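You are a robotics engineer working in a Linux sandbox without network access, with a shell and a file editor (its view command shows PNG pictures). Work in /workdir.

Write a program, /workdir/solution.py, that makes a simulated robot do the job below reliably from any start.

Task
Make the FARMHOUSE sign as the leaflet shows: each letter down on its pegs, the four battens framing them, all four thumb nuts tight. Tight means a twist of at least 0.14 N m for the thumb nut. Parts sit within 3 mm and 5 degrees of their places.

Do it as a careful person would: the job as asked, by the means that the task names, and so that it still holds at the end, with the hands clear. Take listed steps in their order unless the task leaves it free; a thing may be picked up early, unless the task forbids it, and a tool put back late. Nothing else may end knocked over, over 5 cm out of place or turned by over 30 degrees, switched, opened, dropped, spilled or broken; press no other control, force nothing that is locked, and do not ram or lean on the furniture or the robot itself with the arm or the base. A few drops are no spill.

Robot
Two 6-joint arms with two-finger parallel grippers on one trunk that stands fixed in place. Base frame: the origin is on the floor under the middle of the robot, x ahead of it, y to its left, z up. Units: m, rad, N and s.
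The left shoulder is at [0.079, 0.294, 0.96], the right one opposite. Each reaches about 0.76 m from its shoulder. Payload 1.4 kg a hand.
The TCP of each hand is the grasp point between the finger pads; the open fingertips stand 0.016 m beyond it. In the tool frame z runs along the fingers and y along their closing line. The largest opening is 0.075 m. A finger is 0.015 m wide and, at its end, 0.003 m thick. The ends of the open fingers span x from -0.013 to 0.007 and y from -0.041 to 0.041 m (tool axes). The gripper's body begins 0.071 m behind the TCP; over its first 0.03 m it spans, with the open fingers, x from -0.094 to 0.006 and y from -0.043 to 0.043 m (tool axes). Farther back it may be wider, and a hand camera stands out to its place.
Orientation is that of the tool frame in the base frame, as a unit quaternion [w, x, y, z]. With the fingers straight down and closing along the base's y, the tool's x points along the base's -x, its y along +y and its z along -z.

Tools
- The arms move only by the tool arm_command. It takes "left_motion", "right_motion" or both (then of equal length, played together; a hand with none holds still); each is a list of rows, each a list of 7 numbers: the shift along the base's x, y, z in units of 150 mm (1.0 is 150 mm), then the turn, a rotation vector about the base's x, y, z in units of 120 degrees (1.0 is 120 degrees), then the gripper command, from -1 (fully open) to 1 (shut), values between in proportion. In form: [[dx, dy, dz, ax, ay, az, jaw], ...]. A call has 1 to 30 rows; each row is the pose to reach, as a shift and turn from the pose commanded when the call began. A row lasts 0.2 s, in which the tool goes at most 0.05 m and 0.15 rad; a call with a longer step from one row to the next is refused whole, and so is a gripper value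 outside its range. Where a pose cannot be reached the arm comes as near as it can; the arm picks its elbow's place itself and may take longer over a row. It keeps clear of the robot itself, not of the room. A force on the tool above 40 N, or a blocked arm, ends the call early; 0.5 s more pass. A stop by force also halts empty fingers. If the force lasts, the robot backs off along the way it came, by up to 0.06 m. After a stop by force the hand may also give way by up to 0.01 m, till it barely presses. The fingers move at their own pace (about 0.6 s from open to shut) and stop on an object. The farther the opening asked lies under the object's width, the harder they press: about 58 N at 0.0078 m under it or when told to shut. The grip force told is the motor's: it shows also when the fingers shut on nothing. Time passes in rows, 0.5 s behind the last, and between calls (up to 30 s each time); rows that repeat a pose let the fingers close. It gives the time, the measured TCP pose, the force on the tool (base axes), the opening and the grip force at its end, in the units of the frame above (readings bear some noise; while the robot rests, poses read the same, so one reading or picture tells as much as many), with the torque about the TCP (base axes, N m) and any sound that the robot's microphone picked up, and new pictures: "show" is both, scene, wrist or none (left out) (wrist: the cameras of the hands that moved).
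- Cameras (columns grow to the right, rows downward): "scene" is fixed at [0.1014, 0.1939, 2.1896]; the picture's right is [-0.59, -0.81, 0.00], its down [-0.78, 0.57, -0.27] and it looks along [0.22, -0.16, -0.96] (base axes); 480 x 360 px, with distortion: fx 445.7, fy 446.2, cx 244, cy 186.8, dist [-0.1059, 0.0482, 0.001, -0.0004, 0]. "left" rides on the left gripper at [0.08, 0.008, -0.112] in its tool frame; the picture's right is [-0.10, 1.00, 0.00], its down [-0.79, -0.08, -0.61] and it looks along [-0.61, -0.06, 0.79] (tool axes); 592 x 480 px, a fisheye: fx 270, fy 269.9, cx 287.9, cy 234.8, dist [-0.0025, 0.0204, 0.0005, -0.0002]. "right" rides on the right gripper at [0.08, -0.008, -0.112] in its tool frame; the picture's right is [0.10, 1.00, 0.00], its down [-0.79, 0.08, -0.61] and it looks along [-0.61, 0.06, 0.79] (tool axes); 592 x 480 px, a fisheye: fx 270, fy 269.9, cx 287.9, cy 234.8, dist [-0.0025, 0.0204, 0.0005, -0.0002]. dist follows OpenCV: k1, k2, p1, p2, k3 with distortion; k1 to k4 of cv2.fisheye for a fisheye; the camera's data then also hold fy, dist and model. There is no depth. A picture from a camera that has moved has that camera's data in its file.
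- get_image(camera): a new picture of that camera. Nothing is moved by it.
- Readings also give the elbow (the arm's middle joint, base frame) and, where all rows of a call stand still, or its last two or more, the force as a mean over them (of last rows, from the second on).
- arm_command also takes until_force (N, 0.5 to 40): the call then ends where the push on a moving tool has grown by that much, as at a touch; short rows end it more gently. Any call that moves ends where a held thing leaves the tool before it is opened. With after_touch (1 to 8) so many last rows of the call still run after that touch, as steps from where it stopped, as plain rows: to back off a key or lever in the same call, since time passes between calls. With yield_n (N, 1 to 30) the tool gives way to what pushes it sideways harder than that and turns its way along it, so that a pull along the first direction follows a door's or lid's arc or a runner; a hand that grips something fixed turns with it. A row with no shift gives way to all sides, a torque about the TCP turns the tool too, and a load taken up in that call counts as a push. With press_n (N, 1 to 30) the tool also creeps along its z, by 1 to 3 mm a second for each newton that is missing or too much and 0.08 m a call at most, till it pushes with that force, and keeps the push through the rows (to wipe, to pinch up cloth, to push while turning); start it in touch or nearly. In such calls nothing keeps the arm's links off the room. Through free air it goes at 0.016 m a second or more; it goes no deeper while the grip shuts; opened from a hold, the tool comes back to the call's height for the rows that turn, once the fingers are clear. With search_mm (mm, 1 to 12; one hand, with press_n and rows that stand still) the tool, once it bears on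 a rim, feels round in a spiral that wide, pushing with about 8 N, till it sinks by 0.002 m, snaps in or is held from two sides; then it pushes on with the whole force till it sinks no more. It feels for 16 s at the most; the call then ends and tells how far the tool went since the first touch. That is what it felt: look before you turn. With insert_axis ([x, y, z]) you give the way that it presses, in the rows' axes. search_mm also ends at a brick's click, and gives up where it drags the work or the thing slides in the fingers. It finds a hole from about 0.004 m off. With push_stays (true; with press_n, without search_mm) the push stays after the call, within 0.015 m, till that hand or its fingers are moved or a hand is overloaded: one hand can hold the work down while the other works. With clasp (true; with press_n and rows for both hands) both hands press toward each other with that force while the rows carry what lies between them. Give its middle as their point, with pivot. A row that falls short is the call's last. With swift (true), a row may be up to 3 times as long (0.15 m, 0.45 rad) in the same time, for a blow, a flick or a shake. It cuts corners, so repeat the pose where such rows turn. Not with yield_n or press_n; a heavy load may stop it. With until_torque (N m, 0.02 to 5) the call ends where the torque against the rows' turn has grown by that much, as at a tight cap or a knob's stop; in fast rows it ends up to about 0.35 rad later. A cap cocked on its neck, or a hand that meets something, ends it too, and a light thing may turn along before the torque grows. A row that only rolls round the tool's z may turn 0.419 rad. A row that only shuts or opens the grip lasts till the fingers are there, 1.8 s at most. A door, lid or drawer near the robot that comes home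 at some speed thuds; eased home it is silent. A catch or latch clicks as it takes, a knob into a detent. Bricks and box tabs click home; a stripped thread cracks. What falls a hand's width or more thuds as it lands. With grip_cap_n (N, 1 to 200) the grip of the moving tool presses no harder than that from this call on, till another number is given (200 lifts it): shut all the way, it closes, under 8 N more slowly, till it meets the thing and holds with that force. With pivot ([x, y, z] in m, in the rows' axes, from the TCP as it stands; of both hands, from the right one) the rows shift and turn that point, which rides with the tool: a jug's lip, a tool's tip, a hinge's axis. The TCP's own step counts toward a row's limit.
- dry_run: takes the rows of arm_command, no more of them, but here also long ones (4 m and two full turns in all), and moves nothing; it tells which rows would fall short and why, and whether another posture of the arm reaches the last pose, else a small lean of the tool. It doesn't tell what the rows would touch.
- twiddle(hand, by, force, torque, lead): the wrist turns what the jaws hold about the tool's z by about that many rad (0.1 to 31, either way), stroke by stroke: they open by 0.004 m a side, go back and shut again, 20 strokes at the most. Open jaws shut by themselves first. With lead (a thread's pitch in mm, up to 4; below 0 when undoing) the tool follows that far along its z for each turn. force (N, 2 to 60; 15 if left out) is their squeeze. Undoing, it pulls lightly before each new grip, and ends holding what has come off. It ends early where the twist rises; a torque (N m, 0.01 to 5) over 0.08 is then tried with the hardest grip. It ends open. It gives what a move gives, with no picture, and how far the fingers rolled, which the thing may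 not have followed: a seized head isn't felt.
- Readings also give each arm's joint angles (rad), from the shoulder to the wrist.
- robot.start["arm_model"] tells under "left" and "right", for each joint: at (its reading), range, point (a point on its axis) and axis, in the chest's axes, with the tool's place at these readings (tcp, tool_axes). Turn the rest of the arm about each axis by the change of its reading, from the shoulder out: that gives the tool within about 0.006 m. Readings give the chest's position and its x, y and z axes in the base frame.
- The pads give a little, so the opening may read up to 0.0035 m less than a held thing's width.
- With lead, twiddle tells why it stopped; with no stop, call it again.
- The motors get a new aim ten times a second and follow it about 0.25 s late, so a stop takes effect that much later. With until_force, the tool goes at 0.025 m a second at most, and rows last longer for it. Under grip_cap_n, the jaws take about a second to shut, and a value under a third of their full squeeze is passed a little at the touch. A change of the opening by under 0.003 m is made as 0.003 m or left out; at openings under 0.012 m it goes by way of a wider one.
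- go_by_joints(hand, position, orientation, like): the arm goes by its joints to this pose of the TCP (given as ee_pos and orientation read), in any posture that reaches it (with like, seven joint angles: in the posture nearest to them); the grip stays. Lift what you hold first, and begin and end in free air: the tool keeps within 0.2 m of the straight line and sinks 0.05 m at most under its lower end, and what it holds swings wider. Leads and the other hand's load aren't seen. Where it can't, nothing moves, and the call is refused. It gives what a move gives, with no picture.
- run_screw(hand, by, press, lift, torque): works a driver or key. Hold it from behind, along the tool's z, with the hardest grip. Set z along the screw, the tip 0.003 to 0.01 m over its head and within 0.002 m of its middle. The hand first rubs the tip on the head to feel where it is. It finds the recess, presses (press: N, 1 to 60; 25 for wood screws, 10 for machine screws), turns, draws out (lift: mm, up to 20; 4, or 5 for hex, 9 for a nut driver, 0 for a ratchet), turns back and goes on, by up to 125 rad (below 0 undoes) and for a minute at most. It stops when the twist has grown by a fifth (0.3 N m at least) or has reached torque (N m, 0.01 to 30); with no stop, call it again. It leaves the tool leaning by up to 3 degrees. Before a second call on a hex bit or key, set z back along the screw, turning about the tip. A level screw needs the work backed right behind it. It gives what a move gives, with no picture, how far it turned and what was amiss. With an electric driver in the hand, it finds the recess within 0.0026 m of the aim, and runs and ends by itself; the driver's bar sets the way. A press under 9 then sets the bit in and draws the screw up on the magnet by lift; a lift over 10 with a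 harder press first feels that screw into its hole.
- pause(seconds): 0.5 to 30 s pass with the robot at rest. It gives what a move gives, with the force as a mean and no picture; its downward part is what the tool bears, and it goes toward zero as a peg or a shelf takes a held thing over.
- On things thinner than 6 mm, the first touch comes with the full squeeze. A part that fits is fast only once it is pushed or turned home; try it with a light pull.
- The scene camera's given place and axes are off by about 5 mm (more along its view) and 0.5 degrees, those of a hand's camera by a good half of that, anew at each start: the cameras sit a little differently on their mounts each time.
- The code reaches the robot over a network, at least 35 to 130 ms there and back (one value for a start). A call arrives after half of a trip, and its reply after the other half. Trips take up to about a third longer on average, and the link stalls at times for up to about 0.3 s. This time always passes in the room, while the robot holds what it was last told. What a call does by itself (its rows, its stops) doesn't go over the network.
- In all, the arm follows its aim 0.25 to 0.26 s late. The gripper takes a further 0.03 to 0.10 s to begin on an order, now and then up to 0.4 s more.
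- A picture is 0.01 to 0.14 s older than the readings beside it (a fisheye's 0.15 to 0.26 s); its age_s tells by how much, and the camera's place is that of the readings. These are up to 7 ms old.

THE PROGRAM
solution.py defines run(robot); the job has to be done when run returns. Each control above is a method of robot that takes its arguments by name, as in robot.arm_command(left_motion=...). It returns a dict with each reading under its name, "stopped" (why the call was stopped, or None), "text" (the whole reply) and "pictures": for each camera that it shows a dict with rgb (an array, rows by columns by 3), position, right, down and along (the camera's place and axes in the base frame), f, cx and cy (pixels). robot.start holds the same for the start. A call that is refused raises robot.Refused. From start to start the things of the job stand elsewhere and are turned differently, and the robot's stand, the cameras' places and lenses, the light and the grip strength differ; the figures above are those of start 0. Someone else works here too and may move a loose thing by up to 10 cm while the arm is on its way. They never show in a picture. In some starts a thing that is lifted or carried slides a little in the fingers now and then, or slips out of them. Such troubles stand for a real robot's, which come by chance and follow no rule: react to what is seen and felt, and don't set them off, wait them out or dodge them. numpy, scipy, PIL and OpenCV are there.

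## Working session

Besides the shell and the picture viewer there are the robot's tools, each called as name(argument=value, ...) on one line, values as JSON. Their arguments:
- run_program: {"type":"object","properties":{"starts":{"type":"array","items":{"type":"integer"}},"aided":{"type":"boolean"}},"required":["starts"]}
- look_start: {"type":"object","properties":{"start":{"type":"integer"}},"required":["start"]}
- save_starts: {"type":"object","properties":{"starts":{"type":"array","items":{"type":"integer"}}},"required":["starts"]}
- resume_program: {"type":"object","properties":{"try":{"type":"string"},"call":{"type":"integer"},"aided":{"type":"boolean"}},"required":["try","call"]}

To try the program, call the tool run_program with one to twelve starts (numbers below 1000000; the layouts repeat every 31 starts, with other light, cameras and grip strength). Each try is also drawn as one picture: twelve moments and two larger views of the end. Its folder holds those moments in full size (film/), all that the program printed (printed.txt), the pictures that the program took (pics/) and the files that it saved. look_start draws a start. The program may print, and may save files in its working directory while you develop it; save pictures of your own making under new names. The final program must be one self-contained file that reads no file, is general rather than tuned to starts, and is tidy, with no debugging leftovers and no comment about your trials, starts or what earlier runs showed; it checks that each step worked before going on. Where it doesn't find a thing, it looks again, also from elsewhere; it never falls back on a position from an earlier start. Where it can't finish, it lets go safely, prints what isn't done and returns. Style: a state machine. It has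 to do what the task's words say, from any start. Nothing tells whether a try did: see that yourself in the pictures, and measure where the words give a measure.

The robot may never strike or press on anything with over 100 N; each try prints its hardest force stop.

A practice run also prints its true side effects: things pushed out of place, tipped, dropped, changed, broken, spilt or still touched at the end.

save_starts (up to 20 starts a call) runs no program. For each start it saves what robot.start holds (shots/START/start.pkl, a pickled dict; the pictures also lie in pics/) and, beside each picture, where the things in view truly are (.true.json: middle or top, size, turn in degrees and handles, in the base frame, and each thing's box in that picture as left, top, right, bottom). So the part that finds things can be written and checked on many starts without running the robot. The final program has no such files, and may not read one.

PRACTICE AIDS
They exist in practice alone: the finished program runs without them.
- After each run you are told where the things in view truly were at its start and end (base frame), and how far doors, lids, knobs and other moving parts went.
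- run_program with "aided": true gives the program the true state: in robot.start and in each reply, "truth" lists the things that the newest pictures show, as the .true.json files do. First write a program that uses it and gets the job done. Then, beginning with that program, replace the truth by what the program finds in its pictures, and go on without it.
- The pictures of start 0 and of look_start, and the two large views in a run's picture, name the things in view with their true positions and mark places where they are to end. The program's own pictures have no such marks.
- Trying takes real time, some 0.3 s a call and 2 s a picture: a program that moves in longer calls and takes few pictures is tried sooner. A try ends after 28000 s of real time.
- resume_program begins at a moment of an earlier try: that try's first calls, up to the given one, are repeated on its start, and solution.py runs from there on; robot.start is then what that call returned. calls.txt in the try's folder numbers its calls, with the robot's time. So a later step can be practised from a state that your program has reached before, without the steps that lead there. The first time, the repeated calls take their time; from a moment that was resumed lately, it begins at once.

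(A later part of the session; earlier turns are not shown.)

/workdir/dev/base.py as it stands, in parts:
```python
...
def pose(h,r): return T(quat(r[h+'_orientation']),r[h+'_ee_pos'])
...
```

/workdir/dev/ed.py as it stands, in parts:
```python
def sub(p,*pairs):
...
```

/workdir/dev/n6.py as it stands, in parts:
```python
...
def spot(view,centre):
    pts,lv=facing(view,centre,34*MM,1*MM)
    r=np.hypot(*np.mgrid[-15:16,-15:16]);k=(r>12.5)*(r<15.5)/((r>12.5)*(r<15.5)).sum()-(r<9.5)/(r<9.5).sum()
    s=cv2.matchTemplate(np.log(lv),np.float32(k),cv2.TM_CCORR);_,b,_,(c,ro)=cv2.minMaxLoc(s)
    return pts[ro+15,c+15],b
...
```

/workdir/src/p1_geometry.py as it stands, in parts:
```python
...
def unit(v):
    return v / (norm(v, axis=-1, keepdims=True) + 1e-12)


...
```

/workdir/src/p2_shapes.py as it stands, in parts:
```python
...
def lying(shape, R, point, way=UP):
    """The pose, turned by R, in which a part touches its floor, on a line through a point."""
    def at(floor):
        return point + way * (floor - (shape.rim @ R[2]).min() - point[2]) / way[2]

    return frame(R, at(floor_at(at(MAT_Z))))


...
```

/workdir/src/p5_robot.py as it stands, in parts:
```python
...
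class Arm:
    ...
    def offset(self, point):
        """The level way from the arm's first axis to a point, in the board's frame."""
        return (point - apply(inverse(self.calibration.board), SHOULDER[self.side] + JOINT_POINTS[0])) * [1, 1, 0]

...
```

```bash
cd /workdir; cat src/p7_cell.py; cat dev/harness.py
```

```text
# ---------------------------------------------------------------- looking and moving over the table

IN_HAND = np.array([3 * MM, 3 * MM, 3 * MM, 0.1, 0.1, 0.1])
SURVEY = [(0.1, -0.125), (0.28, -0.125), (0.41, -0.06), (0.41, 0.08), (0.36, 0.22), (0.17, 0.15), (0.2, 0.28),
          (0.5, 0.18), (0.5, -0.1), (0.0, 0.0), (0.2, 0.0)]


class Cell:
    """The robot at its table: pictures tied to the board, and moves that keep clear of things."""

    def __init__(self, robot):
        self.body = Body(robot)
        self.calibration = self.body.calibration
        self.arms = list(self.body.arms.values())
        self.table = Table()
        self.planner = Planner(self.table, self.arms)
        self.parked = set()
        self.load, self.held = None, {}

    def see(self, arm, learn=True):
        """A picture, with its tool's pose fitted to the board where that is in sight."""
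        view = self.body.look(arm)
        doubt = self.calibration.doubt(arm.side, arm.q, arm.way)
        if np.trace(doubt[3:, 3:]) > 0.03 ** 2:
            view.tool = self.calibration.board @ arm.tool
            board = find_board(view, self.calibration.state[2])
            view.tool = arm.tool if board is None else inverse(board) @ view.tool
            doubt = doubt if board is None else 100 * MODEL_DOUBT
        if arm in self.held:
            self.load.pose = view.tool @ self.held[arm]
        fit = fit_board(view, 4 * doubt, (8, 5, 3, 2, 2), self.table.solids(), self.table.landmarks())
        view.tied = fit.share > 0.6 and fit.count > 80
        if view.tied:
            view.tool = fit.pose
            if learn:
                self.calibration.update(arm.side, arm.q, arm.way, fit.pose, fit.information)
            if arm.gains is None:
                arm.gains = colour_gains(view)
        view.to_arm = inverse(view.tool) @ arm.tool
        return view

    def measure(self, view, part, pose, spread=LYING):
        """Fits a part near a pose; gives None if it is not there."""
        shape, others = part.shape, self.table.solids(but=part)
        if shape is NUT:
            return self.measure_nut(view, part, pose, others)

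        def starts():
            yield pose
            yield fit_lying(view, shape, pose, others).pose
            for slide in np.array([3.5, -3.5, 7, -7, 11, -11]) * MM:
                for axis in view.tool[:3, :3].T:
                    yield shift(*(slide * axis)) @ pose

        best = Fit(pose)
        for start in starts():
            fit = view.fit(shape.close_edges, pose, spread, (6, 4, 2, 2), others, start=start)
            best = fit if fit.merit > best.merit else best
            if best.share > 0.92:
                break
        return best if best.share > 0.8 and best.count > 25 else None

    def measure_nut(self, view, part, pose, others):
        """A held nut shows little of itself: the grip tells its height, and the opening vouches where no fit does."""
        if part is not self.load:
            fit = fit_nut_nearby(view, pose, others)
            return fit if fit.share > 0.55 and fit.count > 20 else None
        fit = view.fit(NUT.edges, pose, [3 * MM, 0.5 * MM, 0.1 * MM, 0.002, 0.002, 0.002], (8, 5, 3, 2, 2), others)
        if fit.share > 0.6 and fit.count > 8:
            return fit
        return Fit(pose) if abs(view.opening - NUT.WIDTH) < 4 * MM else None

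    def locate(self, part, arms, spread=LYING):
        """Measures a part with the cameras of the hands that are at it, and gives their views."""
        views, poses = {}, {}
        for arm in arms:
            views[arm] = self.see(arm, learn=len(self.held) < 2)
            guess = views[arm].tool @ self.held[arm] if self.held else part.pose
            fit = self.measure(views[arm], part, guess, spread)
            if not fit:
                raise Lost(part)
            poses[arm] = fit.pose
        part.pose = fit.pose
        if len(arms) == 2:
            ends = {self.end_of(arm, pose): pose for arm, pose in poses.items()}
            a, b = (apply(ends[end], np.r_[part.shape.holes[end], 0]) for end in (0, 1))
            across = unit(np.cross(ends[0][:3, 2] + ends[1][:3, 2], b - a))
            part.pose = frame(np.c_[unit(b - a), across, np.cross(unit(b - a), across)], (a + b) / 2)
        for arm in self.held:
            self.held[arm] = inverse(views[arm].tool) @ part.pose
        return views

    @staticmethod
    def end_of(arm, pose):
        """Which of a long batten's two holes is on this arm's side."""
        return int(pose[0, 0] * arm.outward > 0)

    def check_neighbours(self, view, part):
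        """Measures the loose parts in sight near a part again, and forgets those that are gone."""
        for other in self.table.parts:
            if other is part or other.pose is None or other.place is not None or other.shape in (LONG, NUT):
                continue
            if norm(other.pose[:3, 3] - part.pose[:3, 3]) < 0.1:
                shown = view.visible_edges(other.shape.edges, other.pose, self.table.solids(but=other))
                if len(shown) > 0.7 * len(other.shape.edges(apply(inverse(other.pose), view.eye))):
                    fit = self.measure(view, other, other.pose)
                    if fit:
                        other.pose = fit.pose

    def outline(self, arm):
        """Points of the hand and of what it holds, in the tool's frame."""
        points = hand_points(arm.opening)
        if arm not in self.held:
            return points
        return np.vstack([points, apply(self.held[arm], self.load.shape.rim)])

    def route(self, arm, goal):
        """True joint angles that lead up, across and down to a pose."""
        points, solids = self.outline(arm), self.table.solids(but=self.load) + PINS
        for height in (28 * MM, 42 * MM, 60 * MM) if arm in self.held else (60 * MM,):
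            def raised(tool):
                return shift(-max(over_the_wall(tool), 0), 0, max(height - apply(tool, points)[:, 2].min(), 0)) @ tool

            start, end = arm.joints_for(raised(arm.tool)), arm.joints_for(raised(goal))
            tools = [raised(arm.tool_at(joints)) for joints in np.linspace(start, end, 40)]
            if min(gap_to(solids, apply(tool, points)) for tool in tools) > 10 * MM:
                break
        steps = np.array([six(inverse(A) @ B) for A, B in zip(tools, tools[1:])])
        rows = np.r_[0, np.cumsum(np.maximum(norm(steps[:, :3], axis=1) / 0.038, norm(steps[:, 3:], axis=1) / 0.118))]
        picks = np.interp(np.linspace(0, rows[-1], int(rows[-1]) + 2), rows, np.arange(40))
        across = [arm.joints_for(between(tools[min(int(i), 38)], tools[min(int(i), 38) + 1], i - min(int(i), 38)))
                  for i in picks]
        return arm.line(arm.tool, tools[0], 0.025) + across + across[-1:] + arm.line(tools[-1], goal, 0.025)

    def travel(self, goals):
        """Takes arms to their poses, after the arm that has none has made way."""
        for arm in self.arms:
            if arm not in goals:
                self.park(arm)
        self.parked -= set(goals)
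        self.body.follow({arm: self.route(arm, goal) for arm, goal in goals.items()})

    def park(self, arm):
        if arm not in self.parked:
            rest = inverse(self.calibration.board) @ frame(pointing(0), (0.33, -0.41 * arm.outward, 0.94))
            self.body.follow({arm: self.route(arm, rest)})
            self.parked.add(arm)

    def look_at(self, arm, spot, distance, yaw=None):
        tool = self.planner.viewpoint(arm, np.asarray(spot), distance, yaw)
        if tool is None:
            return None
        self.travel({arm: tool})
        return self.see(arm)
"""dev wrapper: logs, checkpoints, resume"""
import sys,os,io,traceback,copyreg
import dv
from dv import *
from rec import Rec
class Pk(pickle.Pickler):
    def persistent_id(s,o):
        if isinstance(o,Rec): return 'robot'
        if isinstance(o,Shape): return 'shape:'+o.name
        if isinstance(o,np.ndarray) and o.shape==(4,4):
            for sh,ps in PLACES.items():
                for i,p in enumerate(ps):
                    if p is o: return 'place:%s:%d'%(sh.name,i)
SH={s.name:s for s in list(PLACES)+[BOARD,MAT,PIN,STUD]}
def dumps(o): f=io.BytesIO();Pk(f).dump(o);return f.getvalue()
def loads(b,robot=None):
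    class Un(pickle.Unpickler):
        def persistent_load(s,i):
            if i=='robot': return robot
            a=i.split(':');return SH[a[1]] if a[0]=='shape' else PLACES[SH[a[1]]][int(a[2])]
    return Un(io.BytesIO(b)).load()
LOG=[];ST=['',None]
def note(*a):
    open('trace.txt','a').write(' '.join(str(x) for x in a)+'\n')
def mm(v,d=1): return '('+','.join('%.*f'%(d,x*1000) for x in np.ravel(v))+')'
def install(R):
    see0=Cell.see;meas0=Cell.measure;fb0=dv.fit_board;last={}
    def fb(*a,**k): last['f']=fb0(*a,**k);return last['f']
    dv.fit_board=fb
    def see(s,arm,*a,**k):
        before=arm.tool;v=see0(s,arm,*a,**k);f=last['f'];v.n=R.n
        LOG.append(dict(n=R.n,state=ST[0],side=arm.side,tool=v.tool,model=before,mount=arm.mount,gains=arm.gains,opening=arm.opening,q=arm.q,cmd=arm.command,board=s.calibration.board,tied=v.tied,fits=[],solids=[(a.name,b) for a,b in s.table.solids()]))
        note('  see',R.n,arm.side[0],'%.2f/%d'%(f.share,f.count),mm(f.pose[:3,3]-before[:3,3]),'o%.1f'%(arm.opening*1e3));return v
    def meas(s,view,part,pose,*a,**k):
        f=meas0(s,view,part,pose,*a,**k);LOG[-1]['fits'].append((part.shape.name,pose,f and f.pose));j=ST[1]
        if j.plan and part is j.plan.part:
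            if f is None: note('    fit',part.shape.name,'none')
            else:
                ref=j.plan.goal if ST[0] in('align','check','insert','lay_down') else pose
                h=at_height(part.shape.holes,-part.shape.height/2);h=h[norm(apply(ref,h)-view.tool[:3,3],axis=1)<.25]
                note('    fit',part.shape.name,'%.2f/%d'%(f.share,f.count),*[mm(x) for x in apply(f.pose,h)-apply(ref,h)],'tilt%.1f'%(tilt_of(f.pose)/DEG))
        return f
    fo0=Body.follow
    def fo(s,paths,*a,**k):
        try: fo0(s,paths,*a,**k)
        finally:
            if ST[0] in('insert','lay_down','screw','seat','tighten'): note('    move',R.n,*[mm(arm.tool[:3,3]-arm.tool_at(p[-1])[:3,3])+' F'+str(R.last[arm.side+'_force']) for arm,p in paths.items()])
    Body.follow=fo
    Cell.see=see;Cell.measure=meas
    import nh4;nh4.logways()
def find_checkpoint(robot,at):
    C=pickle.load(open('/workdir/runs/%s/ck.pkl'%at[0],'rb'));return at[1],C[at[1]][2],C[at[1]][3]
def main(robot,stop=None,first=None,hook=None,at=None):
    R=Rec(robot);R.last=robot.start;install(R);CK={}
    if robot.start['t']>0:
        n,name,b=find_checkpoint(robot,at);job=loads(b,R);R.last=r0=R.pause(seconds=.5);R.n=n+1;state=getattr(job,first or name);print('resumed',n,name)
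    else: job=Job(R);state=job.wake
    ST[1]=job;t0=time.time();dv.print=lambda *a:note('PRINT',*a)
    def wrapstate(name):
        f=getattr(Job,name)
        def g(s):
            ST[0]=name;r=R.last;CK[R.n]=(r['t'],list(r['left_joint angles'])+list(r['right_joint angles']),name,dumps(s))
            pl=s.plan;extra=''
            if name=='approach': extra='%s %s cost%.1f at%s yaw%.0f tilt%.0f '%(pl.part.shape.name,'stop' if pl.place is None else '',pl.cost,mm(pl.part.pose[:3,3],0),yaw_of(pl.part.pose)/DEG,tilt_of(pl.part.pose)/DEG)+' '.join('%s w%.0f o%.0f p%.0f l%.0f'%(a.side,h.width*1e3,h.opening*1e3,np.arcsin((pl.part.pose@h.coming)[2,0])/-DEG,np.arcsin((pl.part.pose@h.coming)[2,1])/DEG) for a,h in pl.holds.items())+(' to%s tilt%.0f'%(mm(pl.goal[:3,3],0),tilt_of(pl.goal)/DEG) if pl.place is None else '')
            note(name,R.n,'t%.0f'%r['t'],'rt%.0f'%(time.time()-t0),extra)
            if name=='choose': flush()
            if stop and stop(s,name): return None
            try: return f(s)
            except Exception as e: note('!!',type(e).__name__,e,R.n);raise
        g.__name__=name;setattr(Job,name,g)
    def flush():
        pickle.dump(CK,open('ck.pkl','wb'));pickle.dump((LOG,R.calls),open('log.pkl','wb'))
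    for name in dv.STATES if hasattr(dv,'STATES') else [k for k,f in vars(Job).items() if callable(f) and f.__code__.co_argcount==1 and not k.startswith('_') and 'return self.' in (__import__('inspect').getsource(f)) or k=='finish']: wrapstate(name)
    try:
        if hook: hook(job,R)
        else: job.run(getattr(job,state.__name__))
    finally:
        r=R.last;CK[R.n]=(r['t'],list(r['left_joint angles'])+list(r['right_joint angles']),'choose',dumps(job));flush()
        note('end',R.n,'board',job.cell.calibration.state[:4])
```

```bash
cd /workdir; head -c 29000 src/p8_job.py
```

```text
# ---------------------------------------------------------------- the job

ENGAGE = {"letter": PEG_HEIGHT, "short batten": STUD_HEIGHT, "long batten": STUD_HEIGHT - LONG.height / 2,
          "nut": STUD_HEIGHT - LONG.height}
TOLERANCE = 1.1 * MM
MOST_FAILURES, MOST_TROUBLES = 12, 90
STROKE_GRASP = frame(pointing(0, SCREWING_PITCH)) @ frame(at=-PAD)
STROKE_HEIGHT, STROKE_OPENING = LONG.height + 20 * MM, NUT.WIDTH + 16 * MM
LOOSE_TURNS, TWIST = 4.2, 0.27


class Job:
    """The state machine: each state is a method that returns the next one."""

    def __init__(self, robot):
        self.robot = robot
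        self.cell = Cell(robot)
        self.body, self.table, self.planner = self.cell.body, self.cell.table, self.cell.planner
        self.plan = None
        self.attempts, self.pinned, self.grasps = 0, set(), {}
        self.aims, self.origins = {}, {}
        self.troubles = self.surveys = 0

    def run(self, state):
        while state:
            try:
                state = state()
            except (Trouble, self.robot.Refused) as trouble:
                print(f"{state.__name__}: {trouble}")
                self.troubles += 1
                state = self.recover if self.troubles < MOST_TROUBLES + 10 else None

    def wake(self):
        """Finds the board with each hand's camera."""
        for arm in self.cell.arms:
            self.body.take_command(arm)
            for x, y in ((0.33, 0.15), (0.4, 0.1), (0.28, 0.1)):
                if self.cell.see(arm).tied:
                    break
                self.cell.travel({arm: inverse(self.cell.calibration.board)
                                  @ frame(pointing(0), (x, -y * arm.outward, 0.97))})
            else:
                print("The board is not in sight.")
                return self.finish
        return self.calibrate

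    def calibrate(self):
        """Looks at the board in several postures, which tells how far each arm's readings are off."""
        for arm in self.cell.arms:
            side = arm.outward
            for x, distance, yaw in ((0.18, 0.28, 0), (0.2, 0.22, 55), (0.12, 0.2, -30), (0.18, 0.2, 90)):
                self.cell.look_at(arm, (side * x, -0.01, 0), distance, (90 + side * yaw) * DEG)
        return self.survey

    def survey(self):
        """Looks over the table until no part is missing, each time from other places."""
        aside = 0.045 * (self.surveys > 0) * np.array([np.cos(2.4 * self.surveys), np.sin(2.4 * self.surveys), 0])
        self.surveys += 1
        for spots, wanted in ((SURVEY[:6], self.table.parts), (SURVEY[6:], self.table.open_parts())):
            for arm in self.cell.arms[::-1]:
                for x, y in spots:
                    spot = aside + (arm.outward * x, y, MAT_Z)
                    view = any(part.pose is None for part in wanted) and self.cell.look_at(arm, spot, 0.22)
                    if view:
                        self.table.search(view, spot, 0.14)
        for part in self.table.open_parts():
            part.failures += 3 * (part.pose is None)
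        return self.choose

    def seek(self):
        """Looks for the missing parts where they were last seen, then everywhere."""
        for part in self.table.missing():
            for distance, yaw in ((0.26, None), (0.22, 30 * DEG), (0.22, 150 * DEG)):
                if part.pose is None and part.last_seen is not None:
                    spot = np.r_[part.last_seen[:2], MAT_Z]
                    arm = min(self.cell.arms, key=lambda arm: -arm.outward * spot[0])
                    view = self.cell.look_at(arm, spot, distance, yaw)
                    for floor in (MAT_Z, 8 * MM):
                        if view and part.pose is None:
                            self.table.search(view, spot, 0.15, floor)
            part.last_seen = None
        return self.survey if any(part.pose is None for part in self.table.open_parts()) else self.choose

    def choose(self):
        """Picks the next part of the present step and plans its way."""
        parts = self.table.open_parts()
        if self.troubles > MOST_TROUBLES or any(part.failures > MOST_FAILURES for part in parts):
            return self.finish
        if not parts:
            return self.tighten
        known = [part for part in parts if part.pose is not None]
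        if len(known) < len(parts):
            return self.seek
        for part in known:
            part.pose = resting(part.shape, part.pose)
        if known[0].shape is NUT:
            return self.choose_nut
        known.sort(key=lambda part: part.pose[1, 3] if part.shape is LONG else abs(PLACES[part.shape][0][0, 3]))
        for part in known:
            self.plan = self.planner.direct(part, part.pose)
            if self.plan and self.plan.cost < 2 + part.failures:
                return self.vet
        self.plan = min(filter(None, map(self.planner.plan, known)), key=lambda plan: plan.cost, default=None)
        return self.vet if self.plan else self.doubt

    def doubt(self):
        """Has the parts for which no way was found sought and measured anew."""
        for part in self.table.open_parts():
            part.failures += 3
            part.forget()
        return self.choose

    def choose_nut(self):
        """Picks the nut that lies nearest to a free stud, and plans its way once it is known how it lies."""
        def distance(part):
            return min(norm(place[:2, 3] - part.pose[:2, 3]) for place in self.table.free_places(NUT))

        part = min(self.table.open_parts(), key=lambda part: distance(part) + 0.05 * part.failures)
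        self.plan = Plan(part, {}, part.pose, None, 0)
        if self.planner.pull(part):
            return self.drag
        if not part.inspected:
            return self.inspect
        self.plan = self.planner.plan(part)
        if not self.plan:
            part.failures += 2
            part.forget()
        return self.vet if self.plan else self.choose

    def drag(self):
        """Draws a nut that lies out of reach nearer, with a fingertip on its top."""
        part = self.plan.part
        arm, tool, way = self.planner.pull(part)
        planned = part.pose[:3, 3]
        self.cell.travel({arm: shift(z=HOVER) @ tool})
        self.body.jaws({arm: 0.0})
        for height in (16 * MM, 4 * MM):
            view = self.cell.locate(part, [arm])[arm]
            miss = (resting(NUT, part.pose, view.eye)[:3, 3] - planned) * [1, 1, 0]
            if norm(miss) > 12 * MM:
                raise Trouble("the thumb nut lies otherwise than planned")
            aim = shift(*miss) @ tool @ view.to_arm
            self.body.settle({arm: shift(z=height) @ aim}, 2.5 * MM)
        for goal in (aim, shift(*way) @ aim):
            self.body.move({arm: shift(z=-12 * MM) @ goal}, 0.004, free=False)
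        self.body.move({arm: shift(z=HOVER) @ arm.tool}, 0.01, free=False)
        part.pose = shift(*(0.7 * way)) @ part.pose
        part.failures += 1
        part.forget()
        return self.choose

    def inspect(self):
        """Looks at a nut from several sides till it is plain which way up it lies."""
        part, sights, total, clearest = self.plan.part, [], 0, None
        for _ in range(4):
            arm, tool = self.planner.side_view(part, sights) or (None, None)
            if arm is None:
                break
            self.cell.travel({arm: tool})
            self.body.jaws({arm: STROKE_OPENING})
            view = self.cell.see(arm)
            sights.append(unit(view.eye - part.pose[:3, 3]))
            fits = fit_nut_all_ways(view, part.pose[:3, 3], self.table.solids(but=part))
            closeness = max(fit.closeness for fit in fits)
            if closeness > 0.5:
                total = total + ramp(closeness, 0.5, 0.75) ** 2 * np.array([nut_likeness(view, fit) for fit in fits])
                clearest = fits if not clearest or closeness > max(fit.closeness for fit in clearest) else clearest
                axes = np.array([fit.pose[:3, 2] for fit in clearest])
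                if total.max() > total[axes @ axes[total.argmax()] < np.cos(45 * DEG)].max() + 0.15:
                    break
            elif not clearest and len(sights) > 1:
                break
        if sights and not clearest:
            raise Lost(part)
        if clearest:
            part.pose = resting(NUT, clearest[total.argmax()].pose)
        part.inspected = True
        return self.choose

    def vet(self):
        """Has the robot confirm that it can take the plan's poses."""
        plan = self.plan
        for arm, hold in plan.holds.items():
            for tool in (plan.part.pose @ hold.coming, plan.goal @ hold.tool):
                if not self.body.allows(arm, tool) or not self.body.allows(arm, shift(z=HOVER) @ tool):
                    return self.choose
        return self.approach

    def approach(self):
        """Brings the open hands over the part and measures it from there."""
        part, holds = self.plan.part, self.plan.holds
        planned = part.pose
        self.cell.travel({arm: shift(z=HOVER) @ planned @ hold.coming for arm, hold in holds.items()})
        self.body.jaws({arm: hold.opening for arm, hold in holds.items()})
        for height in (19 * MM, 0):
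            views = self.cell.locate(part, holds)
            for arm, hold in holds.items():
                if height:
                    self.cell.check_neighbours(views[arm], part)
                change = six(inverse(planned @ hold.coming) @ part.pose @ hold.coming)
                if norm(change[:3]) > 12 * MM or norm(change[3:]) > 10 * DEG:
                    raise Trouble(f"the {part.shape.name} lies otherwise than planned")
            self.aims = {arm: shift(z=height) @ part.pose @ hold.coming @ views[arm].to_arm for arm, hold in holds.items()}
            self.body.settle(self.aims, 2.5 * MM + height / 4)
        return self.grip

    def grip(self):
        """Shuts the fingers, lifts the part a little and measures how it sits in them."""
        part, holds = self.plan.part, self.plan.holds
        pressed = {arm: shift(z=-2 * MM) @ self.aims[arm] for arm, hold in holds.items() if hold.pressed}
        if pressed:
            self.body.move(pressed, 0.003, push=-3 * UP)
        aims = self.aims | {arm: shift(z=arm.tool[2, 3] - aim[2, 3]) @ aim for arm, aim in pressed.items()}
        misses = {arm: six(inverse(aims[arm]) @ arm.tool) * [1, 0, 1, 0, 1, 0] for arm in holds}
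        self.origins = self.aims
        self.body.jaws(dict.fromkeys(holds, 0.0))
        if any(abs(arm.opening - hold.width) > 8 * MM for arm, hold in holds.items()):
            raise Trouble(f"the fingers missed the {part.shape.name}")
        self.cell.load = part
        self.cell.held = {arm: inverse(hold.tool @ small(misses[arm])) for arm, hold in holds.items()}
        self.body.move({arm: shift(z=25 * MM) @ arm.tool for arm in holds}, 0.01, free=False)
        self.attempts, self.pinned = 0, set()
        return self.carry

    def sight_load(self):
        """Measures the held part, and keeps for each arm the tool's pose in that part's frame."""
        cell = self.cell
        views = cell.locate(cell.load, list(cell.held), IN_HAND)
        self.grasps = {arm: inverse(cell.held[arm]) @ view.to_arm for arm, view in views.items()}

    def tools_for(self, pose):
        return {arm: pose @ grasp for arm, grasp in self.grasps.items()}

    def carry(self):
        """Takes the part over its goal."""
        plan = self.plan
        self.sight_load()
        if any(np.isinf(self.planner.put_cost(arm, plan.part, plan.goal, inverse(grasp), arm.opening - 3 * MM, 1.5 * GIVE))
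               for arm, grasp in self.cell.held.items()):
            raise Trouble(f"the {plan.part.shape.name} sits otherwise in the fingers than planned")
        self.take_over(shift(z=10 * MM + (0 if plan.place is None else ENGAGE[plan.part.shape.kind])) @ plan.goal)
        return self.lay_down if plan.place is None else self.align

    def take_over(self, above):
        if len(self.grasps) == 1:
            self.cell.travel(self.tools_for(above))
            return
        height = STUD_HEIGHT + 18 * MM + LONG.height / 2
        for pose in (self.cell.load.pose, above):
            self.body.move(self.tools_for(shift(z=height - pose[2, 3]) @ pose), 0.012, free=False)

    def lay_down(self):
        """Sets the part down at its stop on the mat."""
        for height, push in ((6 * MM, None), (0, -1.5 * UP)):
            self.sight_load()
            self.body.move(self.tools_for(shift(z=height) @ self.plan.goal), 0.005, free=False, push=push)
        return self.release

    def holes(self, pose):
        """The lower ends of the held part's holes at a pose."""
        shape = self.plan.part.shape
        return apply(pose, at_height(shape.holes, 0 if shape is LONG else -shape.height / 2))

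    def align(self):
        """Steers the holes over their pegs or studs, just above the tips."""
        part = self.plan.part
        stray = 0.4 * MM * np.clip(self.attempts - 1, 0, 3) if part.shape is NUT else 1.2 * MM * (self.attempts > 0)
        dither = stray * np.array([np.cos(2.4 * self.attempts), np.sin(2.4 * self.attempts)])
        tips = shift(*dither, ENGAGE[part.shape.kind]) @ self.plan.goal
        for step in range(6):
            self.sight_load()
            steer = self.steer_one if len(self.grasps) == 1 else self.steer_two
            if steer(tips, TOLERANCE + 0.25 * MM * max(step - 1, 0)):
                break
        else:
            self.sight_load()
        return self.engage if part.shape is NUT else self.insert

    def steer_one(self, tips, tolerance):
        """Corrects one hand so that its shoulder alone will lower the holes onto the tips; True if they are there."""
        (arm,), pose = self.grasps, self.plan.part.pose
        holes = self.holes(pose)
        rates = arm.rates(holes.mean(0))
        slope = rates[:3, 1] / rates[2, 1]
        errors = self.holes(tips) - holes
        height = -errors[:, 2].mean()
        misses = (errors + slope * height)[:, :2]
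        worst = norm(misses, axis=1).max()
        if not 1.5 * MM < height < 7 * MM or worst > 5 * MM or np.ptp(errors[:, 2]) > 2.5 * MM:
            self.body.move(self.tools_for(shift(*(slope * 4 * MM)) @ tips), 0.003)
        elif worst > tolerance:
            wanted = np.r_[misses.mean(0), wrap(yaw_of(tips) - yaw_of(pose))]
            rates = np.r_[rates[:2] - np.outer(slope[:2], rates[2]), rates[5:]]
            self.body.follow({arm: [arm.joints + np.r_[0, 0, 0, np.linalg.solve(rates[:, 3:], 0.8 * wanted)]]})
        else:
            return True
        return False

    def steer_two(self, tips, tolerance):
        """Corrects the hands whose end of a long batten is not on its stud yet; True if those ends are over the tips."""
        pose = self.plan.part.pose
        errors = self.holes(shift(z=4 * MM) @ tips) - self.holes(pose)
        loose = {arm: errors[self.cell.end_of(arm, pose)] for arm in self.grasps if arm not in self.pinned}
        if all(norm(error[:2]) < tolerance and abs(error[2]) < 2.5 * MM for error in loose.values()):
            return True
        self.body.move({arm: shift(*error) @ arm.tool for arm, error in loose.items()}, 0.003, free=False)
        return False

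    def press_on(self, arms):
        """Lowers the holes onto the tips and presses lightly; gives the tools' poses for holes at the tips."""
        over = self.tools_for(shift(z=ENGAGE[self.plan.part.shape.kind]) @ self.plan.goal)
        paths = {}
        for arm in arms:
            drop = min(over[arm][2, 3] - arm.tool[2, 3], -0.5 * MM)
            rate = arm.rates(self.holes(self.plan.part.pose).mean(0))[2, 1]
            paths[arm] = (list(np.linspace(arm.joints, arm.joints + np.eye(6)[1] * drop / rate, 4)[1:])
                          if len(over) == 1 else arm.line(arm.tool, shift(z=drop) @ arm.tool, 0.002))
        self.body.follow(paths, push=-5 * UP)
        return over

    def insert(self):
        """Presses the holes onto their pins, stirring where they stand on the tips."""
        loose = [arm for arm in self.grasps if arm not in self.pinned]
        over = self.press_on(loose)
        for force in (0, 1.5, 2.2):
            if force:
                self.body.stir(loose, force, 0.12 * force * (len(over) == 1))
            self.pinned |= {arm for arm in loose if arm.tool[2, 3] < over[arm][2, 3] - 4.5 * MM}
            loose = [arm for arm in loose if arm not in self.pinned]
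            if not loose:
                return self.seat
        return self.retry

    def seat(self):
        """Pushes the part down along its pins, and eases it where it catches."""
        home = self.tools_for(self.plan.goal)
        high = list(home)
        for force in (0, 2, 3.2):
            if force:
                self.body.move({arm: shift(z=2 * MM) @ arm.tool for arm in high}, 0.003, push=-2.5 * UP)
                self.body.stir(high, force, 0)
            self.body.move({arm: home[arm] for arm in high}, 0.004, push=-5 * UP)
            high = [arm for arm, tool in home.items() if arm.tool[2, 3] > tool[2, 3] + 4 * MM]
            if not high:
                return self.release
        self.pinned = set()
        return self.retry

    def engage(self):
        """Sets the nut over its stud. Where it comes to stand on the tip, that tells how it sits in the fingers."""
        cell, part = self.cell, self.plan.part
        (arm,) = self.grasps
        self.press_on([arm])
        view = cell.locate(part, [arm], IN_HAND)[arm]
        miss = part.pose[:3, 3] - self.plan.place[:3, 3]
        if miss[2] > ENGAGE["nut"] - 2.5 * MM:
            sight = part.pose[:3, 3] - view.eye
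            depth = np.clip(ENGAGE["nut"] - miss[2], -4 * MM, 4 * MM)
            cell.held[arm] = inverse(view.tool) @ shift(*(sight * depth / sight[2])) @ part.pose
        elif norm(miss[:2]) < 4 * MM:
            return self.start_thread
        return self.retry

    def start_thread(self):
        """Gives the nut a first turn and tries it with a light pull."""
        cell, plan = self.cell, self.plan
        (arm, grasp), = self.grasps.items()
        path = self.planner.swing(arm, plan.place, grasp, arm.tool[2, 3] - 3 * MM, NUT_YAW)
        self.body.follow({arm: path[::-1]}, free=False)
        low = arm.tool
        self.body.move({arm: shift(z=7 * MM) @ low}, 0.003, free=False)
        if arm.tool[2, 3] < low[2, 3] + 3 * MM:
            plan.part.pose = plan.part.place = plan.place
            cell.held, cell.load = {}, None
            self.body.move({arm: low}, 0.003, free=False)
            return self.run_down
        self.body.move({arm: shift(z=12 * MM) @ arm.tool}, 0.004, free=False)
        self.body.follow({arm: self.planner.swing(arm, plan.place, grasp, arm.tool[2, 3], NUT_YAW)}, free=False)
        return self.retry

    def strokes(self, arm, part, turns, squeeze):
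        """Turns a nut stroke by stroke, with a grip so light that it slips once the nut is seated."""
        path = self.planner.swing(arm, part.place, STROKE_GRASP, STROKE_HEIGHT)
        for _ in range(max(round(turns * 2 * np.pi / max(path[-1][5] - path[0][5], 1)), 1)):
            self.body.stroke(arm, path, STROKE_OPENING, squeeze)
            if arm.opening < NUT.WIDTH - 5 * MM:
                raise Lost(part)
        self.body.jaws({arm: STROKE_OPENING})
        return path

    def run_down(self):
        """Runs the nut down to just above the batten, so that the frame stays level for the other nuts."""
        (arm,) = self.grasps
        self.strokes(arm, self.plan.part, LOOSE_TURNS, 15)
        self.body.move({arm: shift(z=HOVER) @ arm.tool}, 0.01)
        self.cell.calibration.loosen_board(1 * MM)
        return self.choose

    def tighten(self):
        """Runs the next nut home and tightens it; each is gone over again once the others are tight."""
        loose = [part for part in self.table.parts if part.shape is NUT and part.rounds < 2 and part.failures <= MOST_FAILURES]
        if not loose:
            return self.finish
        part = min(loose, key=lambda part: (part.rounds, part.place[0, 3] * (-1) ** part.rounds))
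        self.plan = Plan(part, {}, part.place, part.place, 0)
        arm = max(self.cell.arms, key=lambda arm: arm.outward * part.place[0, 3])
        path = self.planner.swing(arm, part.place, STROKE_GRASP, STROKE_HEIGHT)
        start = arm.tool_at(path[4 if part.rounds else 0])
        self.cell.travel({arm: shift(z=HOVER) @ start})
        self.body.jaws({arm: STROKE_OPENING})
        self.body.move({arm: start @ self.cell.see(arm).to_arm}, 0.007)
        for turns in (0, 0.7, 1.3) if part.rounds else (1.9, 0.7, 1.3, 2):
            if turns:
                self.body.follow({arm: path[:1]}, free=False)
                path = self.strokes(arm, part, turns, 25)
                self.body.follow({arm: path[:5]}, free=False)
            if self.wrench(arm, part.place, max(-arm.twist, 0.11) + TWIST):
                part.rounds += 1
                break
        else:
            part.failures += 3
        self.body.move({arm: shift(z=HOVER) @ arm.tool}, 0.01)
        self.cell.calibration.loosen_board(1 * MM)
        return self.tighten

    def wrench(self, arm, place, twist):
        """Turns a nut on with the hardest grip, in small steps; True if the wrist comes to bear that twist."""
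        self.body.jaws({arm: 0.0})
        start, step = arm.q[5], 0.035
        while arm.twist < twist and start - arm.q[5] < 1.1 and step < 0.3:
            before = arm.q[5]
            turning = np.linalg.solve(arm.rates(place[:3, 3]), [0, 0, 0, 0, 0, -step])
            self.body.send({arm: [arm.command + turning] * 2})
            step = 0.035 + (before - arm.q[5]) * (1.5 if arm.twist < twist - TWIST / 2 else 0.6)
        reached = arm.twist >= twist
        self.body.relax([arm])
        self.body.jaws({arm: STROKE_OPENING})
        return reached

    def retry(self):
        """Lifts the holes that have not gone on back over the tips."""
        over = self.tools_for(shift(z=ENGAGE[self.plan.part.shape.kind] + 9 * MM) @ self.plan.goal)
        self.body.move({arm: tool for arm, tool in over.items() if arm not in self.pinned}, 0.005, free=False)
        self.attempts += 1
        if self.attempts > 7:
            raise Trouble(f"the {self.plan.part.shape.name} does not go onto its pins")
        return self.align

    def release(self):
        """Lets go and draws the hands up."""
        cell, arms = self.cell, list(self.cell.held)
        self.body.relax(arms)
        self.body.jaws({arm: min(arm.opening + 8 * MM, FULL_OPENING) for arm in arms})
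        cell.load.pose = self.plan.goal
        cell.load, cell.held = None, {}
        self.body.move({arm: shift(z=HOVER) @ arm.tool for arm in arms}, 0.01)
        return self.check

    def check(self):
        """Measures where the part has come to lie."""
        part, goal = self.plan.part, self.plan.goal
        if part.shape is NUT:
            part.pose, part.inspected = resting(NUT, goal), False
            return self.choose
        self.cell.locate(part, self.plan.holds)
        self.cell.calibration.loosen_board(0.5 * MM)
        if self.plan.place is not None:
            if norm((self.holes(part.pose) - self.holes(goal)) * [1, 1, 0.6], axis=1).max() > 2.5 * MM:
                raise Trouble(f"the {part.shape.name} is not down on its place")
            part.pose, part.place = goal, self.plan.place
        return self.choose

    def recover(self):
        """Frees the hands after a step that did not work."""
        cell = self.cell
        if self.plan:
            self.plan.part.failures += 1
            self.planner.tried += [(arm.side, aim) for arm, aim in self.aims.items()]
        self.aims = {}
        if cell.held and min(arm.opening for arm in cell.held) > 8 * MM:
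            return self.put_back if self.origins else self.set_down
        return self.let_go

    def put_back(self):
        """Takes a part that is still in the fingers back to where it was picked up."""
        origins, self.origins = self.origins, {}
        self.body.move({arm: shift(z=HOVER) @ arm.tool for arm in origins}, 0.01, free=False)
        if len(origins) == 1:
            self.cell.travel({arm: shift(z=20 * MM) @ tool for arm, tool in origins.items()})
        else:
            self.body.move({arm: shift(z=HOVER + 20 * MM) @ tool for arm, tool in origins.items()}, free=False)
        self.body.move({arm: shift(z=-2 * MM) @ tool for arm, tool in origins.items()}, 0.004, free=False)
        return self.let_go

    def set_down(self):
        """Lowers a part that cannot be taken back onto whatever lies under it."""
        cell = self.cell
        held, cell.held = cell.held, {}
        drop = MAT_Z - min(apply(arm.tool @ grasp, cell.load.shape.rim)[:, 2].min() for arm, grasp in held.items())
        self.body.move({arm: shift(z=drop) @ arm.tool for arm in held}, 0.005, free=False)
        return self.let_go

    def let_go(self):
        """Opens the fingers and draws the hands up; what they held has to be found again."""
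        cell = self.cell
        busy = [arm for arm in cell.arms if arm not in cell.parked]
        if cell.load:
            cell.load.pose = frame(at=np.mean([arm.tool[:3, 3] for arm in busy], 0))
            cell.load.forget()
        cell.load, cell.held = None, {}
        for arm in busy:
            if arm.jaw > 0.9:
                self.body.relax([arm])
                self.body.jaws({arm: min(arm.opening + 10 * MM, FULL_OPENING)})
        for arm in busy:
            if arm.tool[2, 3] < 60 * MM:
                self.body.move({arm: shift(z=HOVER) @ arm.tool})
        return self.choose

    def finish(self):
        """Clears the hands and tells what is not done."""
        for arm in self.cell.arms:
            self.cell.park(arm)
        left = [part.shape.name for part in self.table.parts if part.place is None or part.shape is NUT and not part.rounds]
        print("Not done: " + ", ".join(left) if left else "The sign is finished.")
        return None


def run(robot):
    job = Job(robot)
    job.run(job.wake)
```

```bash
cd /workdir/dev; cat nh4.py; echo ------; cat pl7.py; echo -----; cat dv.py; echo ----; cat rec.py; echo; cat ed.py; ls; nproc
```

```text
from dv import *
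from harness import note,mm,ST
import dv
def logways():
    f0=dv.fit_nut_all_ways
    def f(view,c,solids=()):
        fits=f0(view,c,solids)
        if ST[0]=='inspect':
            cl=np.array([nut_likeness(view,x) for x in fits]);cl-=cl.max()
            note('    ways a%.0f'%(np.arccos(unit(view.eye-c)[2])/DEG),mm(c,0),'c%.2f'%max(x.closeness for x in fits),'%.2f'%cl[0],*['%.2f@%d'%(cl[1+18*i:19+18*i].max(),20*cl[1+18*i:19+18*i].argmax()) for i in range(3)],'%.2f'%cl[-1])
        return fits
    dv.fit_nut_all_ways=f
def hook(job,R):
    job.wake();job.calibrate();job.survey()
    def op(s): return [p for p in s.parts if p.shape is NUT and not(p.inspected and tilt_of(p.pose)<.3) and p.failures<5]
    Table.open_parts=op
    def tighten(s): return None
    Job.tighten=tighten
    job.run(job.choose)
------
from pl1 import *
from harness import mm
for st in map(int,sys.argv[1:]):
    tb,arms,P=fake(st)
    for p in tb.parts:
        if p.shape is not NUT: p.place=tb.free_places(p.shape)[0];p.pose=p.place
    for p in [p for p in tb.parts if p.shape is NUT and p.pose is not None]:
        at=p.pose[:3,3]*[1,1,0];p.pose=lying(NUT,np.eye(3),at);o=[];t0=time.time();r=min(norm(a.offset(at)) for a in arms)
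        if r<.63: continue
        for i in range(6):
            pu=P.pull(p)
            if pu:
                a,T,w=pu;o.append('PULL %s p%.0f yaw%.0f elbow%.2f w%s'%(a.side[0],np.arccos(-T[2,2])/DEG,np.arctan2(T[1,2],T[0,2])/DEG,a.joints_for(T)[2],mm(w[:2],0)));p.pose=lying(NUT,np.eye(3),p.pose[:3,3]+w);continue
            pl=P.plan(p)
            if not pl: o.append('NONE');break
            (a,h),=pl.holds.items();T=p.pose@h.coming;G=pl.goal@h.tool
            o.append('%s%.0f p%.0f/%.0f%s t%.0f'%(a.side[0],pl.cost,np.arccos(-T[2,2])/DEG,np.arccos(-G[2,2])/DEG,mm(pl.goal[:2,3],0),tilt_of(pl.goal)/DEG));break
        print(st,'x%.2f'%arms[0].calibration.state[0],mm(at[:2],0),'r%.3f'%r,' | '.join(o),'%.0fs'%(time.time()-t0),flush=True)
-----
import glob,pickle,json,sys,time
for _f in sorted(glob.glob('/workdir/src/p[0-9]*.py')): exec(compile(open(_f).read(),_f,'exec'))
from base import save,gam,loadpic,truth,campose
np.set_printoptions(precision=4,suppress=True,linewidth=170)
def draw(view,items,s=2,crop=None,g=0.7):
    im=cv2.resize(gam(np.asarray(view.lens['rgb']),g),None,fx=s,fy=s,interpolation=cv2.INTER_CUBIC)
    for pts,col in items:
        for u in view.pixels(pts):
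            if abs(u).max()<2000: cv2.circle(im,tuple((((u+.5)*s-.5)*4).round().astype(int)),3,col,-1,cv2.LINE_AA,2)
    if crop is not None:
        u=view.pixels(np.asarray(crop[0],float));im=cv2.getRectSubPix(im,crop[1],(float(u[0]*s),float(u[1]*s)))
    return im
def tile(ims,n):
    ims=list(ims)+[ims[0]*0]*(-len(ims)%n);return np.vstack([np.hstack(ims[i:i+n]) for i in range(0,len(ims),n)])
----
import pickle,numpy as np
class Rec:
    """wraps the robot and keeps the replies"""
    def __init__(s,robot): s._r=robot;s.start=robot.start;s.Refused=robot.Refused;s.calls=[];s.n=0
    def __getattr__(s,name):
        f=getattr(s._r,name)
        def g(**k):
            s.n+=1;r=f(**k);s.last=r if 'left_joint angles' in r and 't' in r else s.last
            s.calls.append((s.n,name,k,{a:b for a,b in r.items() if a!='pictures'}))
            for c in r.get('pictures',{}).values(): c['call']=s.n
            return r
        return g

def sub(p,*pairs):
    import glob
    p=glob.glob('/workdir/src/'+p+'*')[0];s=open(p).read()
    for a,b in zip(pairs[::2],pairs[1::2]):
        if isinstance(a,tuple):
            assert s.count(a[0])==1,(p,a,s.count(a[0]));i=s.index(a[0]);j=s.index(a[1],i) if a[1] else len(s);s=s[:i]+b+s[j:]
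        else:
            assert s.count(a)==1,(p,a,s.count(a));s=s.replace(a,b)
    open(p,'w').write(s)
__pycache__
a1.py
a2.py
a3.py
b1.py
b2.py
b3.py
b4.py
b5.py
b6.py
base.py
c1.py
cl.py
dv.py
e1.py
e10.py
e11.py
e2.py
e3.py
e4.py
e5.py
e6.py
e7.py
e8.py
e9.py
ed.py
ef.py
en1.py
en2.py
en3.py
glyph.py
h1.py
h2.py
h3.py
h4.py
h5.py
harness.py
i1.py
ih.py
ih2.py
j1.py
j2.py
kin0.py
lay.py
letters.pkl
lf.py
mosaic.npy
n1.py
n2.py
n3.py
n4.py
n5.py
n6.py
n7.py
n8.py
n9.py
nh1.py
nh2.py
nh3.py
nh4.py
pl1.py
pl2.py
pl3.py
pl4.py
pl5.py
pl6.py
pl7.py
poses0.pkl
poses1.pkl
poses2.pkl
rec.py
s1.py
s2.py
s3.py
s4.py
s5.py
s6.py
show.py
sm.py
st.py
startposes.pkl
sv.py
sv2.py
sv3.py
t1.py
t10.py
t2.py
t3.py
t4.py
t5.py
t6.py
t7.py
t8.py
t9.py
tx.py
u1.py
views.pkl
x1.py
x10.py
x11.py
x12.py
x13.py
x14.py
x15.py
x16.py
x2.py
x3.py
x4.py
x5.py
x6.py
x7.py
x8.py
x9.py
2
```

```bash
cd /workdir/dev; cat pl1.py; grep -n "STUD_X\|STUD_Y\|STUD_HEIGHT\|PEG_HEIGHT\|MAT_EDGE\|^BOARD\|^MAT\|^SHORT\|^LONG\|^NUT" ../src/p2_shapes.py ../src/p4_find.py | head -30; time python3 pl7.py 2 5 8 9 13 16 21 23 27
```

```text
from lay import *
def fake(st):
    B,T=layout(st);cal=Calibration();cal.state[:4]=[*B[:3,3],yaw_of(B)]
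    arms=[Arm(s,cal,{s+'_joint angles':[0,0,0,1.57,1.57,1.57,0],s+'_opening':.075,s+'_moment':[0,0,0]}) for s in SIDES]
    tb=Table()
    for t in T:
        n=t['name'];sh=LETTERS[n[4].upper()] if 'letter' in n else SHORT if 'short' in n else LONG if 'long' in n else NUT if 'nut' in n else None
        if sh is None: continue
        M=inverse(B)@flat(*t['centre'],t['yaw']*DEG)
        if t['tilt']>3 and sh is not NUT:
            q=apply(inverse(MAT_PLACE),M[:3,3])[:2];o=np.abs(q)-MAT.outline.max(0);d=np.zeros(3);d[o.argmax()]=np.sign(q[o.argmax()])
            M[:3,:3]=turn(np.cross(UP,d)*t['tilt']*DEG)@M[:3,:3]
        ps=[p for p in tb.parts if p.shape is sh and p.pose is None]
        if ps and not any(p.pose is not None and p.covers(sh,M) for p in tb.parts): ps[0].pose=M;ps[0].merit=100
    return tb,arms,Planner(tb,arms)
def desc(pl):
    return '%s%s:%s%.1f'%(pl.part.shape.name[0] if pl.part.shape.kind=='letter' else pl.part.shape.name[:2],'' if pl.place is not None else '*',''.join(a.side[0]+('p' if h.pressed else '') for a,h in pl.holds.items()),pl.cost)
if __name__=='__main__':
  for st in (map(int,sys.argv[1:]) if sys.argv[1:] else range(31)):
    tb,arms,P=fake(st);t0=time.time();o=[]
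    for k in range(30):
        ps=[p for p in tb.open_parts() if p.pose is not None and p.shape is not NUT]
        if not ps:
            un=[p for p in tb.open_parts() if p.shape is not NUT]
            if not un: break
            for p in un: p.place=tb.free_places(p.shape)[0];p.pose=p.place;o.append('?'+p.shape.name[:2])
            continue
        ps.sort(key=lambda p:abs(PLACES[p.shape][0][0,3])+(p.pose[1,3] if p.shape is LONG else 0));pl=None
        for p in ps:
            pl=P.direct(p,p.pose)
            if pl and pl.cost<2.5: break
        else:
            pls=[x for x in(P.plan(p) for p in ps) if x];pl=min(pls,key=lambda x:x.cost,default=None)
        if pl is None: o.append('STUCK'+str([p.shape.name for p in ps]));break
        o.append(desc(pl));pl.part.pose=pl.goal;pl.part.place=pl.place
    print(st,*o,'%.0fs'%(time.time()-t0),flush=True)
../src/p2_shapes.py:94:BOARD_LENGTH, BOARD_WIDTH, BOARD_HEIGHT = 600.0, 134.0, 10.0
../src/p2_shapes.py:95:STUD_X, STUD_Y = 290.0, 57.0
../src/p2_shapes.py:96:PEG_HEIGHT, PEG_RADIUS = 14.5 * MM, 2.4 * MM
../src/p2_shapes.py:97:STUD_HEIGHT, STUD_RADIUS = 28.0 * MM, 2.5 * MM
../src/p2_shapes.py:98:MAT_HEIGHT = 8.0 * MM
../src/p2_shapes.py:99:MAT_Z = -BOARD_HEIGHT * MM
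../src/p2_shapes.py:169:BOARD = Shape("board", "board", [box(BOARD_LENGTH, BOARD_WIDTH)], BOARD_HEIGHT, [], [])
../src/p2_shapes.py:172:BOARD_RIM = edges_along(at_height(BOARD.loops[0], 0), GREEN, 4.0, 3.0)
../src/p2_shapes.py:174:STUDS = np.array([[a * STUD_X, b * STUD_Y, 0] for a in (-1, 1) for b in (-1, 1)]) * MM
../src/p2_shapes.py:175:MAT = Shape("mat", "mat", [box(860, 340)], MAT_HEIGHT / MM, [], [])
../src/p2_shapes.py:176:MAT_PLACE = shift(0, 3 * MM, MAT_Z - MAT_HEIGHT / 2)
../src/p2_shapes.py:177:MAT_EDGE = MAT_PLACE[1, 3] + MAT.outline[:, 1].max()
../src/p2_shapes.py:178:PIN = Shape("pin", "pin", [arc(0, 0, 2.5, 0, 360, 8)[:-1]], 2 * PEG_HEIGHT / MM, [], [])
../src/p2_shapes.py:179:STUD = Shape("stud", "pin", [arc(0, 0, 5.5, 0, 360, 8)[:-1]], 2 * STUD_HEIGHT / MM, [], [])
../src/p2_shapes.py:241:SHORT = Batten("short batten", BOARD_WIDTH, True, [(0, 0, 90, BATTEN_WIDTH)])
../src/p2_shapes.py:242:LONG = Batten("long batten", BOARD_LENGTH, False, [(x, 0, 90, BATTEN_WIDTH) for x in (245, -245, 225, -225)])
../src/p2_shapes.py:277:NUT = Nut()
2 x0.41 (-270,338) r0.702 PULL l p51 yaw65 elbow-0.63 w(-9,-54) | l1 p47/47(-372,0) t0 1s
5 x0.51 (-369,223) r0.688 PULL l p48 yaw112 elbow-0.56 w(4,-30) | l2 p47/47(-372,-110) t0 1s
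5 x0.51 (313,270) r0.715 PULL r p57 yaw106 elbow-0.63 w(1,-55) | r2 p47/47(372,-110) t0 1s
8 x0.47 (-306,233) r0.660 l2 p47/47(-372,-110) t0 0s
8 x0.47 (278,280) r0.700 PULL r p54 yaw80 elbow-0.62 w(-9,-54) | r2 p47/47(372,-110) t0 1s
9 x0.51 (-308,272) r0.719 PULL l p57 yaw73 elbow-0.69 w(-2,-55) | l2 p47/47(-372,-110) t0 1s
13 x0.46 (290,301) r0.710 PULL r p57 yaw77 elbow-0.67 w(-12,-54) | r2 p47/47(-372,-110) t0 1s
16 x0.48 (-305,259) r0.695 PULL l p51 yaw69 elbow-0.55 w(-6,-55) | l1 p47/47(-372,-55) t0 1s
21 x0.42 (254,320) r0.682 PULL r p45 yaw105 elbow-0.58 w(0,-55) | r1 p47/47(372,-55) t0 1s
23 x0.52 (-238,260) r0.729 PULL l p57 yaw72 elbow-0.81 w(-3,-55) | NONE 0s
23 x0.52 (291,226) r0.672 r3 p47/47(372,-110) t0 1s
27 x0.47 (-38,217) r0.671 NONE 0s
real	0m7.858s
user	0m7.989s
sys	0m0.040s
```

```bash
cd /workdir/dev; cat > x17.py <<'EOF'
from ed import sub
sub('p6', ('    def pull(self, part):','        best, least = None, np.inf\n        for yaw in np.arctan2(away'), '''    def fetch_cost(self, part, spot):
        """The cost of the best hold on a nut that would stand at a spot."""
        if min(norm(arm.offset(spot)) for arm in self.arms) > FARTHEST_NUT:
            return np.inf
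        picks = self.picks(part, lying(NUT, np.eye(3), spot), FETCHING_PITCHES)
        return min((own[0][0] for options in picks for own in options.values()), default=np.inf)

    def pull(self, part):
        """For a nut out of reach: an arm, its tool with a fingertip on the nut's top, and a way nearer; else None."""
        top = part.pose[:3, 3] + UP * NUT.height / 2
        if top[1] < MAT_EDGE or np.isfinite(self.fetch_cost(part, top)):
            return None
        arm = min(self.arms, key=lambda arm: norm(arm.offset(top)))
        away = unit(arm.offset(top))
        ways = [np.array([x, y, 0]) for x in np.arange(-0.12, 0.121, 0.03)
                for y in {max(back, MAT_EDGE + 20 * MM - top[1]) for back in (-0.03, -0.06, -0.09)}]
        way = min(ways, key=lambda way: min(self.fetch_cost(part, top + way), 9) + 20 * norm(way) + 20 * way @ away)
        way = way * min(LONGEST_PULL / norm(way), 1)
''', 'FARTHEST_NUT = 0.675','FARTHEST_NUT, LONGEST_PULL = 0.675, 0.065')
sub('p8','        if self.planner.pull(part):\n','        self.pull = self.planner.pull(part)\n        if self.pull:\n',
 'arm, tool, way = self.planner.pull(part)','arm, tool, way = self.pull',
 '        self.plan = None\n        self.attempts','        self.plan = self.pull = None\n        self.attempts')
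EOF
python3 x17.py; sed -i "s/in('align','check','insert','lay_down') else pose/in('align','check','insert','lay_down','engage') else pose/; s/in('insert','lay_down','screw','seat','tighten')/in('insert','lay_down','engage','start_thread','drag','seat','tighten')/" harness.py; time python3 pl7.py $(seq 0 30)
```

```text
2 x0.41 (-270,338) r0.702 PULL l p51 yaw65 elbow-0.63 w(-21,-62) | l1 p47/47(-372,0) t0 2s
3 x0.47 (-341,247) r0.646 l1 p47/47(-372,-55) t0 1s
5 x0.51 (-369,223) r0.688 PULL l p48 yaw112 elbow-0.56 w(0,-30) | l2 p47/47(-372,-110) t0 1s
5 x0.51 (313,270) r0.715 PULL r p57 yaw106 elbow-0.63 w(0,-65) | r2 p47/47(372,-110) t0 2s
6 x0.47 (-362,228) r0.631 l1 p47/47(-372,-55) t0 1s
6 x0.47 (280,231) r0.649 r2 p47/47(372,-110) t0 1s
8 x0.47 (-306,233) r0.660 l2 p47/47(-372,-110) t0 1s
8 x0.47 (278,280) r0.700 PULL r p54 yaw80 elbow-0.62 w(21,-61) | r2 p47/47(372,-110) t0 2s
9 x0.51 (-308,272) r0.719 PULL l p57 yaw73 elbow-0.69 w(0,-65) | l2 p47/47(-372,-110) t0 2s
11 x0.40 (230,316) r0.655 r2 p47/47(372,-55) t0 1s
12 x0.47 (-268,265) r0.674 l3 p47/47(-372,-55) t0 1s
12 x0.47 (361,199) r0.635 r1 p47/47(372,-110) t0 1s
13 x0.46 (290,301) r0.710 PULL r p57 yaw77 elbow-0.67 w(-29,-58) | r2 p47/47(-372,-110) t0 2s
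15 x0.42 (346,265) r0.646 r2 p47/47(372,-55) t0 1s
16 x0.48 (-305,259) r0.695 PULL l p51 yaw69 elbow-0.55 w(0,-65) | l1 p47/47(-372,-55) t0 3s
17 x0.47 (232,275) r0.670 r3 p47/47(372,-110) t0 1s
20 x0.46 (33,212) r0.635 r2 p47/47(372,-110) t0 1s
21 x0.42 (254,320) r0.682 PULL r p45 yaw105 elbow-0.58 w(0,-60) | r1 p47/47(372,-55) t0 3s
23 x0.52 (-238,260) r0.729 PULL l p57 yaw72 elbow-0.81 w(-43,-48) | PULL l p45 yaw76 elbow-0.55 w(-30,-19) | l2 p47/47(-372,-110) t0 2s
23 x0.52 (291,226) r0.672 r3 p47/47(372,-110) t0 1s
24 x0.46 (297,250) r0.650 r2 p47/47(372,-110) t0 1s
25 x0.46 (337,252) r0.631 r1 p47/47(372,-55) t0 1s
26 x0.41 (298,281) r0.652 r2 p47/47(372,-110) t0 1s
27 x0.47 (-38,217) r0.671 PULL r p45 yaw97 elbow-0.47 w(64,-13) | r3 p47/47(372,-110) t0 1s
28 x0.42 (-345,296) r0.667 l2 p47/47(-372,-55) t0 1s
29 x0.47 (155,217) r0.633 r3 p47/47(372,-110) t0 1s
real	0m33.508s
user	0m33.591s
sys	0m0.040s
```

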